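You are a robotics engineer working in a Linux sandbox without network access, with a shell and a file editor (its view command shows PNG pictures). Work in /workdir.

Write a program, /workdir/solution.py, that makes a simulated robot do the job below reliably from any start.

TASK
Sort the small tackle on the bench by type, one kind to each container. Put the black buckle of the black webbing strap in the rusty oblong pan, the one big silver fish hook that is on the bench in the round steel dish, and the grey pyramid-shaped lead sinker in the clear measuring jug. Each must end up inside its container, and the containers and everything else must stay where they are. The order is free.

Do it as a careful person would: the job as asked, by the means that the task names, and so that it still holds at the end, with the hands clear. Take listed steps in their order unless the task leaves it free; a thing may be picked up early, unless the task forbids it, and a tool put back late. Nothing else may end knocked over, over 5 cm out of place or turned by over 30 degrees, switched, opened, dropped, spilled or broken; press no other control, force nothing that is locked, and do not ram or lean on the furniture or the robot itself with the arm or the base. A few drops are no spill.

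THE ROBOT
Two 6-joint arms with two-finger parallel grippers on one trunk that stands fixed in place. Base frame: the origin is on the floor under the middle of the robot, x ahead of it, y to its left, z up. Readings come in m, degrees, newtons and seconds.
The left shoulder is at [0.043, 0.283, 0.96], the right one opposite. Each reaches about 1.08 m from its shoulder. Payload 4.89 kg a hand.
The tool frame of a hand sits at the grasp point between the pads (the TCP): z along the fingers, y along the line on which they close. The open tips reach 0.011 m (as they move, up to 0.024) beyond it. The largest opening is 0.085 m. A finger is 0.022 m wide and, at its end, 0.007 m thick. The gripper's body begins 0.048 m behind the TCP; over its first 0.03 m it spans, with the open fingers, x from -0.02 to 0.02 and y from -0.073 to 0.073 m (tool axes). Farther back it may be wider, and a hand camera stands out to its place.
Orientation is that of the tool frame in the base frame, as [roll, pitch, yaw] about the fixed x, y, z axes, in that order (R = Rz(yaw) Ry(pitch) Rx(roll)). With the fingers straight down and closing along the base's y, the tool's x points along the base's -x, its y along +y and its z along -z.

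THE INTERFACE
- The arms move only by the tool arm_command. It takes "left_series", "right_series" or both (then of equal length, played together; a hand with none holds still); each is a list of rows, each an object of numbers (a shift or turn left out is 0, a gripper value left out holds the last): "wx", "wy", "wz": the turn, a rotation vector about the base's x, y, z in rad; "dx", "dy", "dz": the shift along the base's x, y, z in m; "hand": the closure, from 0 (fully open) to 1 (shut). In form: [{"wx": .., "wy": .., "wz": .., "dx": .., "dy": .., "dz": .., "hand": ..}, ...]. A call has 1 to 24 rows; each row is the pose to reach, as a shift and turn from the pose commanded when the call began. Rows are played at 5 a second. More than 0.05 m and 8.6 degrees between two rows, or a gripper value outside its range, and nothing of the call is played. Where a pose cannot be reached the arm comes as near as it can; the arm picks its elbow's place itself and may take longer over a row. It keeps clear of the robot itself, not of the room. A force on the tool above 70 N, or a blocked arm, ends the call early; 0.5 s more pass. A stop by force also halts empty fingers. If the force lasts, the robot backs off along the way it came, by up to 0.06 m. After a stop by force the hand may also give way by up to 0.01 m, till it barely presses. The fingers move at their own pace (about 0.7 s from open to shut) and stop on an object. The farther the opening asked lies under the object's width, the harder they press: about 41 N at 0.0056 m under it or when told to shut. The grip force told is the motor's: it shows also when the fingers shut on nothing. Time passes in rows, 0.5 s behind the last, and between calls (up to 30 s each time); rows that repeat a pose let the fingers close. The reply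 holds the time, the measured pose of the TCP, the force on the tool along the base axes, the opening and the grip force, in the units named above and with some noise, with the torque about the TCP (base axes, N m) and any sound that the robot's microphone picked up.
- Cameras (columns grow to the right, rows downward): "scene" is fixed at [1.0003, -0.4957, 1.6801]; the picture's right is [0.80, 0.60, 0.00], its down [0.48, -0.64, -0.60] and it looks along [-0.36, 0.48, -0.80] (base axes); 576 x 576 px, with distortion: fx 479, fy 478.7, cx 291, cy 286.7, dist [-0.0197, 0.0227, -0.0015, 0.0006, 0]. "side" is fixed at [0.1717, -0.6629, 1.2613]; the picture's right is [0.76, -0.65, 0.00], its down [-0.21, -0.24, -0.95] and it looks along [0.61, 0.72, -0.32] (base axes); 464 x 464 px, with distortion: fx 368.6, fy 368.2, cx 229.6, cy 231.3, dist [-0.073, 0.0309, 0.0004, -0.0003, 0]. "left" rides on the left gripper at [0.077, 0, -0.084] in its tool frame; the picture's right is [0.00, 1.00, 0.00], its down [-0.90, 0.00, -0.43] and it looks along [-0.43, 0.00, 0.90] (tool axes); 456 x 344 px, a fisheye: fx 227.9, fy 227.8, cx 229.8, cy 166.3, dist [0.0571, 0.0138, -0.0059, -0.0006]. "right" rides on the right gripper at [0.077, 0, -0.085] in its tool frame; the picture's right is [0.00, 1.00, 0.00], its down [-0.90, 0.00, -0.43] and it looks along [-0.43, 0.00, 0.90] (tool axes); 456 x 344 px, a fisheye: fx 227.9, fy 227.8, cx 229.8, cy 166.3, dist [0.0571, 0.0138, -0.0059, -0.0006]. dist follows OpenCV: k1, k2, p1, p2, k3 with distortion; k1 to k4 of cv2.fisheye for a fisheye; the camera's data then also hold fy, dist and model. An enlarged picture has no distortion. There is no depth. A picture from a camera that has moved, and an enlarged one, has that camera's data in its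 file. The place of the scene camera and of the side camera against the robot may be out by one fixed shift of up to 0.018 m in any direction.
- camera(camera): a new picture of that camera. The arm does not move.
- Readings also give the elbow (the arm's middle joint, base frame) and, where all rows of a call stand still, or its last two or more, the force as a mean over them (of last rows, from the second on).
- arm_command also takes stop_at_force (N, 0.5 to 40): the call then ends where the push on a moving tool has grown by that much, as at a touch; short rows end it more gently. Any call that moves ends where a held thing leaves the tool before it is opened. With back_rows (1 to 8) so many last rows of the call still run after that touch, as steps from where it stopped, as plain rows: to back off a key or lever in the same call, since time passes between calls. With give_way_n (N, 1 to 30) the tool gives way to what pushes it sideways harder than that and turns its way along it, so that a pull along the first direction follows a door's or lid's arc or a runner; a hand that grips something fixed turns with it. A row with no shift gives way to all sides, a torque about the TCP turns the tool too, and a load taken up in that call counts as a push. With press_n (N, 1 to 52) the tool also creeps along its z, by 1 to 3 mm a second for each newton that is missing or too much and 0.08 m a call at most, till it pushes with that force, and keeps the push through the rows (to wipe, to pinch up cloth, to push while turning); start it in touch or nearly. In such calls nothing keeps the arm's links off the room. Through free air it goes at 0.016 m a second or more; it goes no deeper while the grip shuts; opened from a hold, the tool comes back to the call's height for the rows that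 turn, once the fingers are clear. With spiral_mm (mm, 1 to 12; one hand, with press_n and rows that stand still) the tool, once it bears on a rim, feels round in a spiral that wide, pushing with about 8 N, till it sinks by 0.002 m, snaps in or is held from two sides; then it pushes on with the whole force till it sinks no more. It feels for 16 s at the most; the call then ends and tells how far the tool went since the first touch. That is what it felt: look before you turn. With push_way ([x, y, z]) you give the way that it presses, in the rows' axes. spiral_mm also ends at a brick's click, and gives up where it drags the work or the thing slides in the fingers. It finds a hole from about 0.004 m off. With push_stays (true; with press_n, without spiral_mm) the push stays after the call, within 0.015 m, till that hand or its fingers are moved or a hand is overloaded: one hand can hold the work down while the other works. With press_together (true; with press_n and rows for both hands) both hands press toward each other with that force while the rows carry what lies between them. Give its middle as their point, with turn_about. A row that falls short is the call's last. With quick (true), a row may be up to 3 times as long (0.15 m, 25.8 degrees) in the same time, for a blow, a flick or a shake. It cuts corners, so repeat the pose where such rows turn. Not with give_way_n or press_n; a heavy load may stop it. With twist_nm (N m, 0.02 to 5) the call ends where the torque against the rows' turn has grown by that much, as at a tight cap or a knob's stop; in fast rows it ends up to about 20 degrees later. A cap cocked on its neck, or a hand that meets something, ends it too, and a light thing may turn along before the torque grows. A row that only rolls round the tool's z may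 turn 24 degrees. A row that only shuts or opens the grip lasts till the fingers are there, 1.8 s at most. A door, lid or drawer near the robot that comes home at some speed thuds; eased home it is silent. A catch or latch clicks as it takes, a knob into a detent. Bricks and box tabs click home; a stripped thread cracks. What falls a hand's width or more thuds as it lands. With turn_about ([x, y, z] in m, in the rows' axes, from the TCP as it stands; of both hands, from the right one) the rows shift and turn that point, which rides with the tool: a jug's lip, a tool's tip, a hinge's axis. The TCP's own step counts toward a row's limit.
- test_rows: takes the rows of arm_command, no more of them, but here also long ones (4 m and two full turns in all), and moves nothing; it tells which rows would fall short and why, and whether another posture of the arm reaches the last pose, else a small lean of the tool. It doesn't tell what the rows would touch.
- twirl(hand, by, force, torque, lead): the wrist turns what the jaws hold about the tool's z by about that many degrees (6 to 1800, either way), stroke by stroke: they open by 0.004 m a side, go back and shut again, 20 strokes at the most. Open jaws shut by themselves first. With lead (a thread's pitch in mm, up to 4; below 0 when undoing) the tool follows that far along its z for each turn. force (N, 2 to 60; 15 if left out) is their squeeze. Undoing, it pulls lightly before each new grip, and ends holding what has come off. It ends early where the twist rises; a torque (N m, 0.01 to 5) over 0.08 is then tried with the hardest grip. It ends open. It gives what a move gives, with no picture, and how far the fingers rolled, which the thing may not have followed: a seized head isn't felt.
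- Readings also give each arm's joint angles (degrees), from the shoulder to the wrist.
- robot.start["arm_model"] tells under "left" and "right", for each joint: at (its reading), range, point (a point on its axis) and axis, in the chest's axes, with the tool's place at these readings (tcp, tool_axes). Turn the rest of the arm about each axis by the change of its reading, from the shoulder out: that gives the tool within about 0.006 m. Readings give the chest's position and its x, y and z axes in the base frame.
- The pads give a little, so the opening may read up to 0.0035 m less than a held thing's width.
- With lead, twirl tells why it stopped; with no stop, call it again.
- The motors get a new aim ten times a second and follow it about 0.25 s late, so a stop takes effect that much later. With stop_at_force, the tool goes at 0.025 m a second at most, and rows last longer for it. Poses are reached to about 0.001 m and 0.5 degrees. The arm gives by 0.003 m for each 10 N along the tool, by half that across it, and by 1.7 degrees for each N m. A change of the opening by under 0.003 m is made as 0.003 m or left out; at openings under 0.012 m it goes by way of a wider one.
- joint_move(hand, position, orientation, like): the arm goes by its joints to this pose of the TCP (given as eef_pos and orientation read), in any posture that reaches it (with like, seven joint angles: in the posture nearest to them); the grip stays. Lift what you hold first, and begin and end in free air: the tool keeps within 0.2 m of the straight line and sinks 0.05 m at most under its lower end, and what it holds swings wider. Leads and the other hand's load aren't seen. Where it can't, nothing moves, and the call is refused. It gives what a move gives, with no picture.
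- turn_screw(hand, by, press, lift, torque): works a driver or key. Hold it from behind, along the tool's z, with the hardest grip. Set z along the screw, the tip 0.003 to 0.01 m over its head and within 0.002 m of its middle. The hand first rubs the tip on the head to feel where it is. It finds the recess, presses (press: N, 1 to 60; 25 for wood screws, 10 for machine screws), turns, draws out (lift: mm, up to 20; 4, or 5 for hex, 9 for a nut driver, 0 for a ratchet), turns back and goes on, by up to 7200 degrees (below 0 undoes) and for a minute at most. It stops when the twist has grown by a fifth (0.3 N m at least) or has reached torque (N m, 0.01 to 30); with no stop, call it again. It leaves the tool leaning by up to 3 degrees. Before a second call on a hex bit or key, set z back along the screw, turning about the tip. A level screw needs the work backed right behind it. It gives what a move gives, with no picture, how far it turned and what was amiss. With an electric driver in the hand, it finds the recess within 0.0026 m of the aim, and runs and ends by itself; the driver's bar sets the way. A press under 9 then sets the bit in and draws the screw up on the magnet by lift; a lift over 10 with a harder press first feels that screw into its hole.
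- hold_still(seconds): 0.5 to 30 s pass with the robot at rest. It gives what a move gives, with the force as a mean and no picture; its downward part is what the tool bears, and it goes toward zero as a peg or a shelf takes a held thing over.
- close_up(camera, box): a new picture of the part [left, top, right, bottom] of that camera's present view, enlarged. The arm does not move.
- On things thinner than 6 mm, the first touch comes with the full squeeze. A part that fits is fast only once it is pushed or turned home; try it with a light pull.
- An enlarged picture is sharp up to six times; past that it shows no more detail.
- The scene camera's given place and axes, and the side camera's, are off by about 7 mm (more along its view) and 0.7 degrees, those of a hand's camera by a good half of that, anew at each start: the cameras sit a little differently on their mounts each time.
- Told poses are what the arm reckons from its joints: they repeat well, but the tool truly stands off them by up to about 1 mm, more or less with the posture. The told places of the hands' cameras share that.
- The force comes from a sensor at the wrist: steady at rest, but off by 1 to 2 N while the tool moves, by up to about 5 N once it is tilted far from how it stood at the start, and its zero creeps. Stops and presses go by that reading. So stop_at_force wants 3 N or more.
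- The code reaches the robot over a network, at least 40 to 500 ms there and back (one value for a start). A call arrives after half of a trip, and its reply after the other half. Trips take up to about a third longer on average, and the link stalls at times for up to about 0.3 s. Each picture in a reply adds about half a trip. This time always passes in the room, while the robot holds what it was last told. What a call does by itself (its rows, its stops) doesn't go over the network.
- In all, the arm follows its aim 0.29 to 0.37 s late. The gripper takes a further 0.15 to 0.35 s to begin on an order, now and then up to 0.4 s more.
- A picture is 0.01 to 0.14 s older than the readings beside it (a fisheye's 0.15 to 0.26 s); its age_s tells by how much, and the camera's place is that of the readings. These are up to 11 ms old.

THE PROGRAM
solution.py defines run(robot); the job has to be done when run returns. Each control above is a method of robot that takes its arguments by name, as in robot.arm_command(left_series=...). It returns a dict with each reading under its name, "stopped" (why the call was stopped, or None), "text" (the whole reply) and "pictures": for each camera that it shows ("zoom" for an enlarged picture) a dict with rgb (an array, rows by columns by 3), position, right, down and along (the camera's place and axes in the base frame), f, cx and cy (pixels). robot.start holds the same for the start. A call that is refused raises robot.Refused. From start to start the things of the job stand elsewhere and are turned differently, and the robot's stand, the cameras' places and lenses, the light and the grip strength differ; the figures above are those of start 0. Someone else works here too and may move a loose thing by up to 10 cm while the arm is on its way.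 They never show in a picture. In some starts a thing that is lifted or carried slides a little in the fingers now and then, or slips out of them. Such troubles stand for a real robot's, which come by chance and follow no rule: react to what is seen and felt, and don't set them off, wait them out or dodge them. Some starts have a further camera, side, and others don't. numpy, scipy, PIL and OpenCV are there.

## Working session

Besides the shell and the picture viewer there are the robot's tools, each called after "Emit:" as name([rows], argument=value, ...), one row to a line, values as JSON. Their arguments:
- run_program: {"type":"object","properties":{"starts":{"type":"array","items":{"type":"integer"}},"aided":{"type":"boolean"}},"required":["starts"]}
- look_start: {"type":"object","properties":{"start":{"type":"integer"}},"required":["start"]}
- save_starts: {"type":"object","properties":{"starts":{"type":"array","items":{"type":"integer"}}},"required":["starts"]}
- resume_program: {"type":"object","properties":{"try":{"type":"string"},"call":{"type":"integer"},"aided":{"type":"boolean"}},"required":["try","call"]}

Start 0 reads:
clock: 0.0
left_eef_pos: [0.5106, 0.2305, 1.2101]
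left_orientation: [-180.0, 0.0, -180.0]
left_ft_force: [0.0, 0.0, 0.0]
left_moment: [0.0, 0.0, 0.0]
left_finger_gap: 0.0852
left_gripper_force: 0.1
left_joint angles: [6.9, -2.1, 0.0, 82.2, 80.1, 90.0, 6.9]
left_elbow: [0.0431, 0.415, 1.385]
right_eef_pos: [0.4548, -0.1352, 1.2295]
right_orientation: [180.0, 0.0, -180.0]
right_ft_force: [0.0, 0.0, 0.0]
right_moment: [0.0, 0.0, 0.0]
right_finger_gap: 0.0852
right_gripper_force: 0.1
right_joint angles: [19.9, -1.9, 0.0, 79.1, 77.2, 90.0, 19.9]
right_elbow: [0.0442, -0.4181, 1.385]
chest position: [0.0001, -0.0001, 0.9601]
chest axes: [[1.0, 0.0, 0.0], [0.0, 1.0, 0.0], [0.0, 0.0, 1.0]]
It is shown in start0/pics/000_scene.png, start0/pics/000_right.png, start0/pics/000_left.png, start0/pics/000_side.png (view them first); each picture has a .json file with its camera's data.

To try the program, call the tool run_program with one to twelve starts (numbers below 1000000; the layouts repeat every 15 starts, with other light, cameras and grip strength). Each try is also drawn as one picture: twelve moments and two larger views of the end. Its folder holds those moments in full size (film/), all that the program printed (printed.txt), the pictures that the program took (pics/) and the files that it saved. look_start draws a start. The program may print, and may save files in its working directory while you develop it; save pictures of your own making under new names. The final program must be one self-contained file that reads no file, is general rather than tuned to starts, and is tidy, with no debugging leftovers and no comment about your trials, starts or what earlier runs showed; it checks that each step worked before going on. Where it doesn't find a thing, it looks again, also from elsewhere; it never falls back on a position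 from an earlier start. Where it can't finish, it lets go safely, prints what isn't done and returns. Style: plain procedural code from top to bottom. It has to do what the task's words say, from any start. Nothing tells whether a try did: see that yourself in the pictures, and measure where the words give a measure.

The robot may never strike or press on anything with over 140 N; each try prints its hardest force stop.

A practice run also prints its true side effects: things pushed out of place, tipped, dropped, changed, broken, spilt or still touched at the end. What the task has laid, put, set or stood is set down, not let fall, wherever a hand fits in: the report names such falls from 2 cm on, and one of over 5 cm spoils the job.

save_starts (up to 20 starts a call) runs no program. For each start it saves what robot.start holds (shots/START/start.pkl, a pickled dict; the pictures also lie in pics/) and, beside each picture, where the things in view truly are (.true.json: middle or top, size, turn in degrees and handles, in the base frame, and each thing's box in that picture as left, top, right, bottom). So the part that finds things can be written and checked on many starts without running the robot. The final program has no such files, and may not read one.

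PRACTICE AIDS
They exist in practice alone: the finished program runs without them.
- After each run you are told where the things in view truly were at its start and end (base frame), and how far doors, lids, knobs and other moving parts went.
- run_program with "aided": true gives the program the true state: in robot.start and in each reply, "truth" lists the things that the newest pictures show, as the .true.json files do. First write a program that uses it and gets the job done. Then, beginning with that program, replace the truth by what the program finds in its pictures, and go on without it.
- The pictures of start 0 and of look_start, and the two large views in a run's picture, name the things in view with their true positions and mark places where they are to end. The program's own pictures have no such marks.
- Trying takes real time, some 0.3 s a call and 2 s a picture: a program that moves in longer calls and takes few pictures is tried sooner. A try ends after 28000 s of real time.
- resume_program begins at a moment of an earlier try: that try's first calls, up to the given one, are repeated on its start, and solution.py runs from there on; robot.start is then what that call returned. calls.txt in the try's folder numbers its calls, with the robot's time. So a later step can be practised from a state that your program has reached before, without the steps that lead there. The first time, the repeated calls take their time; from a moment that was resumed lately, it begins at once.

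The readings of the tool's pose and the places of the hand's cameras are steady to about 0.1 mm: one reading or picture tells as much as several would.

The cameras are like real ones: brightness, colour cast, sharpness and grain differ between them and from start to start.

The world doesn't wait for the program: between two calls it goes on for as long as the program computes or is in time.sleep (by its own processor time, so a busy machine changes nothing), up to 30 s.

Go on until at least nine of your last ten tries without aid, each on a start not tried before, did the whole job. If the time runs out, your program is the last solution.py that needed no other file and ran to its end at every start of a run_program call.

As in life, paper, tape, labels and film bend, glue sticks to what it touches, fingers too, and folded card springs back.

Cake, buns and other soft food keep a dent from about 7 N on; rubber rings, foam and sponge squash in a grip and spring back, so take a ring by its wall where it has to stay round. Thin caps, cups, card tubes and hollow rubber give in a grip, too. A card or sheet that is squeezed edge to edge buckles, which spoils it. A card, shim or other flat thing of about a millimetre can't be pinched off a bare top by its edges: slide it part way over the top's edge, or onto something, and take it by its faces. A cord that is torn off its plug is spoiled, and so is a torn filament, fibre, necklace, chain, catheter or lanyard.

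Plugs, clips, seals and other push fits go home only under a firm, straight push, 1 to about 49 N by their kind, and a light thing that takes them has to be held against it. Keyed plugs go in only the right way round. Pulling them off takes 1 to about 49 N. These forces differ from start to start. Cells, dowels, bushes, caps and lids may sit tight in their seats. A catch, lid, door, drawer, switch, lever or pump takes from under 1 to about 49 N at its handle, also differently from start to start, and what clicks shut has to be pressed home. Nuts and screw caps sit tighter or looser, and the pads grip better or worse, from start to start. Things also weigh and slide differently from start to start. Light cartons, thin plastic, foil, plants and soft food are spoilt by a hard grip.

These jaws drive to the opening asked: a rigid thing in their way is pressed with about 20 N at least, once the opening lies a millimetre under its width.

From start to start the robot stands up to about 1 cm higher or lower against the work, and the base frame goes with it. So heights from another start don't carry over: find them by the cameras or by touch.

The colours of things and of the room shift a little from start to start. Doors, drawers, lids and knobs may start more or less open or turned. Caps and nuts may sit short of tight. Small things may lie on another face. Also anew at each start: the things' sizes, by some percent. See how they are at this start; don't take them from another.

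```bash
cd /workdir; ls -laR . | head -50; cat start0/pics/*.json; nproc; free -g; python3 -c "import cv2, numpy, scipy; print(cv2.__version__, numpy.__version__, scipy.__version__)"; pip list 2>/dev/null
```

```text
.:
total 16
drwxr-xr-x  4 agent agent 4096 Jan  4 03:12 .
drwxr-xr-x 22 root  root  4096 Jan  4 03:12 ..
drwxr-xr-x  2 agent agent 4096 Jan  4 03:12 pics
drwxr-xr-x  3 agent agent 4096 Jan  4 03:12 start0

./pics:
total 8
drwxr-xr-x 2 agent agent 4096 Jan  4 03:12 .
drwxr-xr-x 4 agent agent 4096 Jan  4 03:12 ..

./start0:
total 12
drwxr-xr-x 3 agent agent 4096 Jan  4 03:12 .
drwxr-xr-x 4 agent agent 4096 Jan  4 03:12 ..
drwxr-xr-x 2 agent agent 4096 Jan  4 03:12 pics

./start0/pics:
total 1336
drwxr-xr-x 2 agent agent   4096 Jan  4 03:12 .
drwxr-xr-x 3 agent agent   4096 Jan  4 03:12 ..
-rw-r--r-- 1 agent agent    271 Jan  1  1970 000_left.json
-rw-r--r-- 1 agent agent 240381 Jan  1  1970 000_left.png
-rw-r--r-- 1 agent agent    271 Jan  1  1970 000_right.json
-rw-r--r-- 1 agent agent 245479 Jan  1  1970 000_right.png
-rw-r--r-- 1 agent agent    274 Jan  1  1970 000_scene.json
-rw-r--r-- 1 agent agent 533261 Jan  1  1970 000_scene.png
-rw-r--r-- 1 agent agent    277 Jan  1  1970 000_side.json
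-rw-r--r-- 1 agent agent 317543 Jan  1  1970 000_side.png
{"position": [0.4355, 0.2304, 1.2943], "right": [0.0009, 1.0, 0.0006], "down": [0.9021, -0.001, 0.4315], "along": [0.4315, 0.0002, -0.9021], "f": 227.9, "cx": 229.8, "cy": 166.3, "fy": 227.8, "dist": [0.0571, 0.0138, -0.0059, -0.0006], "model": "fisheye", "age_s": 0.194}{"position": [0.3792, -0.135, 1.3139], "right": [0.0008, 1.0, 0.0001], "down": [0.9019, -0.0007, 0.432], "along": [0.432, -0.0003, -0.9019], "f": 227.9, "cx": 229.8, "cy": 166.3, "fy": 227.8, "dist": [0.0571, 0.0138, -0.0059, -0.0006], "model": "fisheye", "age_s": 0.242}{"position": [1.0003, -0.4957, 1.6801], "right": [0.8006, 0.5992, 0.0], "down": [0.4807, -0.6423, -0.597], "along": [-0.3577, 0.478, -0.8022], "f": 479.0, "cx": 291.0, "cy": 286.7, "fy": 478.7, "dist": [-0.0197, 0.0227, -0.0015, 0.0006, 0], "model": "radial", "age_s": 0.12}{"position": [0.1717, -0.6629, 1.2613], "right": [0.7627, -0.6468, 0.0], "down": [-0.2055, -0.2423, -0.9482], "along": [0.6133, 0.7231, -0.3177], "f": 368.6, "cx": 229.6, "cy": 231.3, "fy": 368.2, "dist": [-0.073, 0.0309, 0.0004, -0.0003, 0], "model": "radial", "age_s": 0.133}2
               total        used        free      shared  buff/cache   available
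Mem:               3           0           3           0           0           3
Swap:              0           0           0
4.12.0 2.3.5 1.16.1
```

View /workdir/start0/pics/000_scene.png

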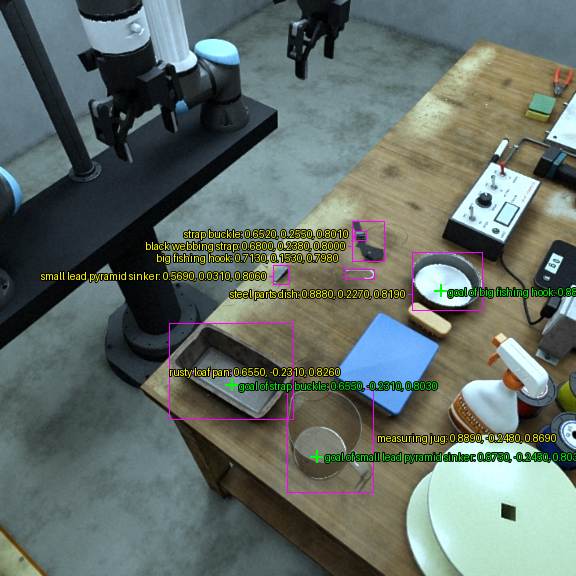

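View /workdir/start0/pics/000_right.png

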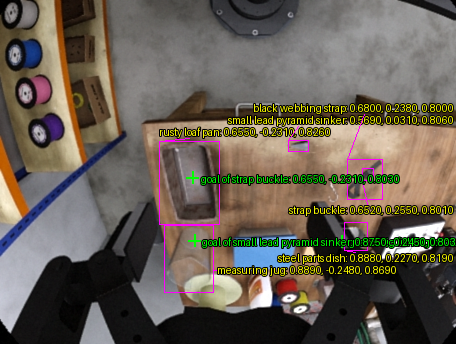

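View /workdir/start0/pics/000_left.png

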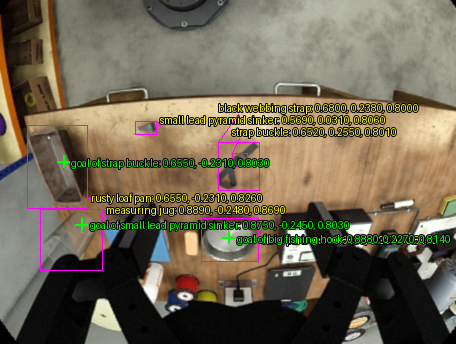

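View /workdir/start0/pics/000_side.png

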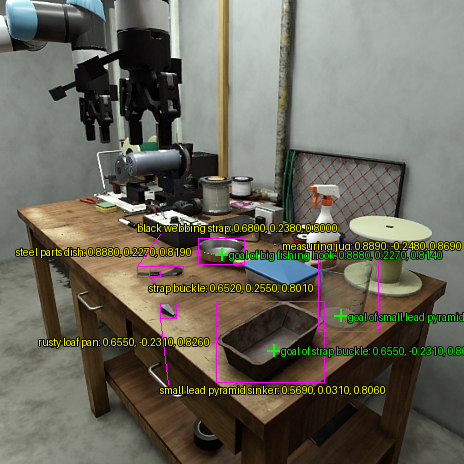

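Emit:
save_starts(starts=[0,1,2,3,4,5,6,7,8,9,10,11,12,13,14,15,16,17,18,19])

```text
shots/0: start.pkl, pics/000_scene.true.json, pics/000_right.true.json, pics/000_left.true.json, pics/000_side.true.json
shots/1: start.pkl, pics/000_scene.true.json, pics/000_right.true.json, pics/000_left.true.json, pics/000_side.true.json
shots/2: start.pkl, pics/000_scene.true.json, pics/000_right.true.json, pics/000_left.true.json, pics/000_side.true.json
shots/3: start.pkl, pics/000_scene.true.json, pics/000_right.true.json, pics/000_left.true.json, pics/000_side.true.json
shots/4: start.pkl, pics/000_scene.true.json, pics/000_right.true.json, pics/000_left.true.json, pics/000_side.true.json
shots/5: start.pkl, pics/000_scene.true.json, pics/000_right.true.json, pics/000_left.true.json, pics/000_side.true.json
shots/6: start.pkl, pics/000_scene.true.json, pics/000_right.true.json, pics/000_left.true.json, pics/000_side.true.json
shots/7: start.pkl, pics/000_scene.true.json, pics/000_right.true.json, pics/000_left.true.json, pics/000_side.true.json
shots/8: start.pkl, pics/000_scene.true.json, pics/000_right.true.json, pics/000_left.true.json, pics/000_side.true.json
shots/9: start.pkl, pics/000_scene.true.json, pics/000_right.true.json, pics/000_left.true.json, pics/000_side.true.json
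shots/10: start.pkl, pics/000_scene.true.json, pics/000_right.true.json, pics/000_left.true.json, pics/000_side.true.json
shots/11: start.pkl, pics/000_scene.true.json, pics/000_right.true.json, pics/000_left.true.json, pics/000_side.true.json
shots/12: start.pkl, pics/000_scene.true.json, pics/000_right.true.json, pics/000_left.true.json, pics/000_side.true.json
shots/13: start.pkl, pics/000_scene.true.json, pics/000_right.true.json, pics/000_left.true.json, pics/000_side.true.json
shots/14: start.pkl, pics/000_scene.true.json, pics/000_right.true.json, pics/000_left.true.json, pics/000_side.true.json
shots/15: start.pkl, pics/000_scene.true.json, pics/000_right.true.json, pics/000_left.true.json, pics/000_side.true.json
shots/16: start.pkl, pics/000_scene.true.json, pics/000_right.true.json, pics/000_left.true.json, pics/000_side.true.json
shots/17: start.pkl, pics/000_scene.true.json, pics/000_right.true.json, pics/000_left.true.json, pics/000_side.true.json
shots/18: start.pkl, pics/000_scene.true.json, pics/000_right.true.json, pics/000_left.true.json, pics/000_side.true.json
shots/19: start.pkl, pics/000_scene.true.json, pics/000_right.true.json, pics/000_left.true.json, pics/000_side.true.json
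```

```bash
cd /workdir; ls shots/0 shots/0/pics; cat shots/0/pics/000_scene.true.json; echo; python3 -c "
import pickle
s=pickle.load(open('shots/0/start.pkl','rb'))
for k,v in s.items():
    if k=='pictures':
        for c,p in v.items(): print(c,{a:(b if a!='rgb' else b.shape) for a,b in p.items()})
    else: print(k,repr(v))
"
```

```text
shots/0:
pics
start.pkl

shots/0/pics:
000_left.json
000_left.png
000_left.true.json
000_right.json
000_right.png
000_right.true.json
000_scene.json
000_scene.png
000_scene.true.json
000_side.json
000_side.png
000_side.true.json
{"time_s": 0.0, "things": [{"name": "strap buckle", "centre": [0.652, 0.255, 0.801], "size": [0.027, 0.025, 0.005], "yaw": -46.0, "tilt": 0, "foot_top_z": [0.799, 0.804], "box": [355, 231, 366, 240]}, {"name": "rusty loaf pan", "centre": [0.655, -0.231, 0.826], "size": [0.222, 0.108, 0.059], "yaw": -175.0, "tilt": 0, "foot_top_z": [0.796, 0.855], "box": [169, 323, 293, 419]}, {"name": "big fishing hook", "centre": [0.713, 0.153, 0.798], "size": [0.071, 0.034, 0.005], "yaw": -143.0, "tilt": 0, "foot_top_z": [0.795, 0.801], "box": [345, 269, 374, 279]}, {"name": "steel parts dish", "centre": [0.888, 0.227, 0.819], "size": [0.153, 0.149, 0.045], "yaw": 180.0, "tilt": 0, "foot_top_z": [0.796, 0.841], "box": [412, 252, 482, 310]}, {"name": "small lead pyramid sinker", "centre": [0.569, 0.031, 0.806], "size": [0.021, 0.052, 0.025], "yaw": 6.0, "tilt": 4, "foot_top_z": [0.792, 0.82], "box": [273, 265, 289, 284]}, {"name": "measuring jug", "centre": [0.889, -0.248, 0.869], "size": [0.173, 0.12, 0.145], "yaw": -11.0, "tilt": 0, "foot_top_z": [0.796, 0.941], "handles": [[0.968, -0.263, 0.876]], "box": [287, 389, 373, 492]}, {"name": "black webbing strap", "centre": [0.68, 0.238, 0.8], "corners": [[0.734, 0.23, 0.803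], [0.621, 0.3, 0.797], [0.608, 0.287, 0.797], [0.718, 0.203, 0.802]], "top_z": 0.814, "own_corners": [[0.621, 0.3, 0.797], [0.608, 0.287, 0.797], [0.657, 0.237, 0.798], [0.661, 0.219, 0.798]], "lies_open": 0.88, "box": [352, 221, 384, 261]}]}
stopped None
text 'clock: 0.0\nleft_eef_pos: [0.5106, 0.2305, 1.2101]\nleft_orientation: [-180.0, 0.0, -180.0]\nleft_ft_force: [0.0, 0.0, 0.0]\nleft_moment: [0.0, 0.0, 0.0]\nleft_finger_gap: 0.0852\nleft_gripper_force: 0.1\nleft_joint angles: [6.9, -2.1, 0.0, 82.2, 80.1, 90.0, 6.9]\nleft_elbow: [0.0431, 0.415, 1.385]\nright_eef_pos: [0.4548, -0.1352, 1.2295]\nright_orientation: [180.0, 0.0, -180.0]\nright_ft_force: [0.0, 0.0, 0.0]\nright_moment: [0.0, 0.0, 0.0]\nright_finger_gap: 0.0852\nright_gripper_force: 0.1\nright_joint angles: [19.9, -1.9, 0.0, 79.1, 77.2, 90.0, 19.9]\nright_elbow: [0.0442, -0.4181, 1.385]\nchest position: [0.0001, -0.0001, 0.9601]\nchest axes: [[1.0, 0.0, 0.0], [0.0, 1.0, 0.0], [0.0, 0.0, 1.0]]'
clock 0.0
left_eef_pos [0.5106, 0.2305, 1.2101]
left_orientation [-180.0, 0.0, -180.0]
left_ft_force [0.0, 0.0, 0.0]
left_moment [0.0, 0.0, 0.0]
left_finger_gap 0.0852
left_gripper_force 0.1
left_joint angles [6.9, -2.1, 0.0, 82.2, 80.1, 90.0, 6.9]
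left_elbow [0.0431, 0.415, 1.385]
right_eef_pos [0.4548, -0.1352, 1.2295]
right_orientation [180.0, 0.0, -180.0]
right_ft_force [0.0, 0.0, 0.0]
right_moment [0.0, 0.0, 0.0]
right_finger_gap 0.0852
right_gripper_force 0.1
right_joint angles [19.9, -1.9, 0.0, 79.1, 77.2, 90.0, 19.9]
right_elbow [0.0442, -0.4181, 1.385]
chest position [0.0001, -0.0001, 0.9601]
chest axes [[1.0, 0.0, 0.0], [0.0, 1.0, 0.0], [0.0, 0.0, 1.0]]
scene {'position': array([ 1.0003, -0.4957,  1.6801]), 'right': array([0.8006, 0.5992, 0.    ]), 'down': array([ 0.4807, -0.6423, -0.597 ]), 'along': array([-0.3577,  0.478 , -0.8022]), 'f': 479.0, 'cx': 291.0, 'cy': 286.7, 'fy': 478.7, 'dist': array([-0.0197,  0.0227, -0.0015,  0.0006,  0.    ]), 'model': 'radial', 'age_s': 0.12, 'rgb': (576, 576, 3)}
right {'position': array([ 0.3792, -0.135 ,  1.3139]), 'right': array([8.e-04, 1.e+00, 1.e-04]), 'down': array([ 9.019e-01, -7.000e-04,  4.320e-01]), 'along': array([ 4.320e-01, -3.000e-04, -9.019e-01]), 'f': 227.9, 'cx': 229.8, 'cy': 166.3, 'fy': 227.8, 'dist': array([ 0.0571,  0.0138, -0.0059, -0.0006]), 'model': 'fisheye', 'age_s': 0.242, 'rgb': (344, 456, 3)}
left {'position': array([0.4355, 0.2304, 1.2943]), 'right': array([9.e-04, 1.e+00, 6.e-04]), 'down': array([ 0.9021, -0.001 ,  0.4315]), 'along': array([ 4.315e-01,  2.000e-04, -9.021e-01]), 'f': 227.9, 'cx': 229.8, 'cy': 166.3, 'fy': 227.8, 'dist': array([ 0.0571,  0.0138, -0.0059, -0.0006]), 'model': 'fisheye', 'age_s': 0.194, 'rgb': (344, 456, 3)}
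side {'position': array([ 0.1717, -0.6629,  1.2613]), 'right': array([ 0.7627, -0.6468,  0.    ]), 'down': array([-0.2055, -0.2423, -0.9482]), 'along': array([ 0.6133,  0.7231, -0.3177]), 'f': 368.6, 'cx': 229.6, 'cy': 231.3, 'fy': 368.2, 'dist': array([-0.073 ,  0.0309,  0.0004, -0.0003,  0.    ]), 'model': 'radial', 'age_s': 0.133, 'rgb': (464, 464, 3)}
arm_model {'left': {'at': [6.9, -2.14, 0.0, 82.24, 80.13, 89.99, 6.88], 'range': [[-170.0, 170.0], [-95.0, 112.0], [0.0, 0.0], [2.0, 164.0], [-66.0, 273.0], [-170.0, 170.0], [-175.0, 175.0]], 'point': [[0.06, 0.42, 0.0], [0.0434, 0.283, 0.0], [0.0434, 0.283, 0.0], [0.0434, 0.415, 0.4247], [0.4268, 0.3686, 0.4921], [0.4115, 0.2425, 0.4921], [0.5109, 0.2305, 0.3921]], 'axis': [[0.0, 0.0, -1.0], [0.1201, 0.9928, 0.0], [0.0, 0.0, 0.0], [0.1201, 0.9928, 0.0], [-0.1201, -0.9928, 0.0], [0.9928, -0.1201, 0.0004], [-0.0004, 0.0002, 1.0]], 'slides': [False, False, False, False, False, False, False], 'tcp': [0.5109, 0.2305, 0.2501], 'tool_axes': [[-1.0, 0.0004, -0.0004], [0.0004, 1.0, -0.0002], [0.0004, -0.0002, -1.0]]}, 'right': {'at': [19.86, -1.93, 0.0, 79.14, 77.24, 90.04, 19.89], 'range': [[-170.0, 170.0], [-95.0, 112.0], [0.0, 0.0], [2.0, 164.0], [-66.0, 273.0], [-170.0, 170.0], [-175.0, 175.0]], 'point': [[0.06, -0.42, 0.0], [0.0131, -0.2902, 0.0], [0.0131, -0.2902, 0.0], [0.0442, -0.4183, 0.4248], [0.4037, -0.2884, 0.5115], [0.3606, -0.169, 0.5115], [0.4547, -0.1351, 0.4116]], 'axis': [[0.0, 0.0, 1.0], [-0.3397, 0.9405, 0.0], [0.0, 0.0, 0.0], [-0.3397, 0.9405, 0.0], [0.3397, -0.9405, 0.0], [-0.9405, -0.3397, -0.0005], [0.0007, -0.0005, -1.0]], 'slides': [False, False, False, False, False, False, False], 'tcp': [0.4548, -0.1351, 0.2695], 'tool_axes': [[-1.0, 0.0006, -0.0007], [0.0006, 1.0, -0.0005], [0.0007, -0.0005, -1.0]]}}
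```

```bash
cd /workdir; mkdir -p tmp; python3 -c "
import pickle, numpy as np
from PIL import Image
ims=[]
for i in range(15):
    s=pickle.load(open(f'shots/{i}/start.pkl','rb'))
    ims.append(s['pictures']['scene']['rgb'])
for k in range(3):
    g=ims[k*6:k*6+6]
    while len(g)<6: g.append(np.zeros_like(ims[0]))
    Image.fromarray(np.vstack([np.hstack(g[:3]),np.hstack(g[3:])])).save(f'tmp/sc{k}.png')
"
```

```text
(no output)
```

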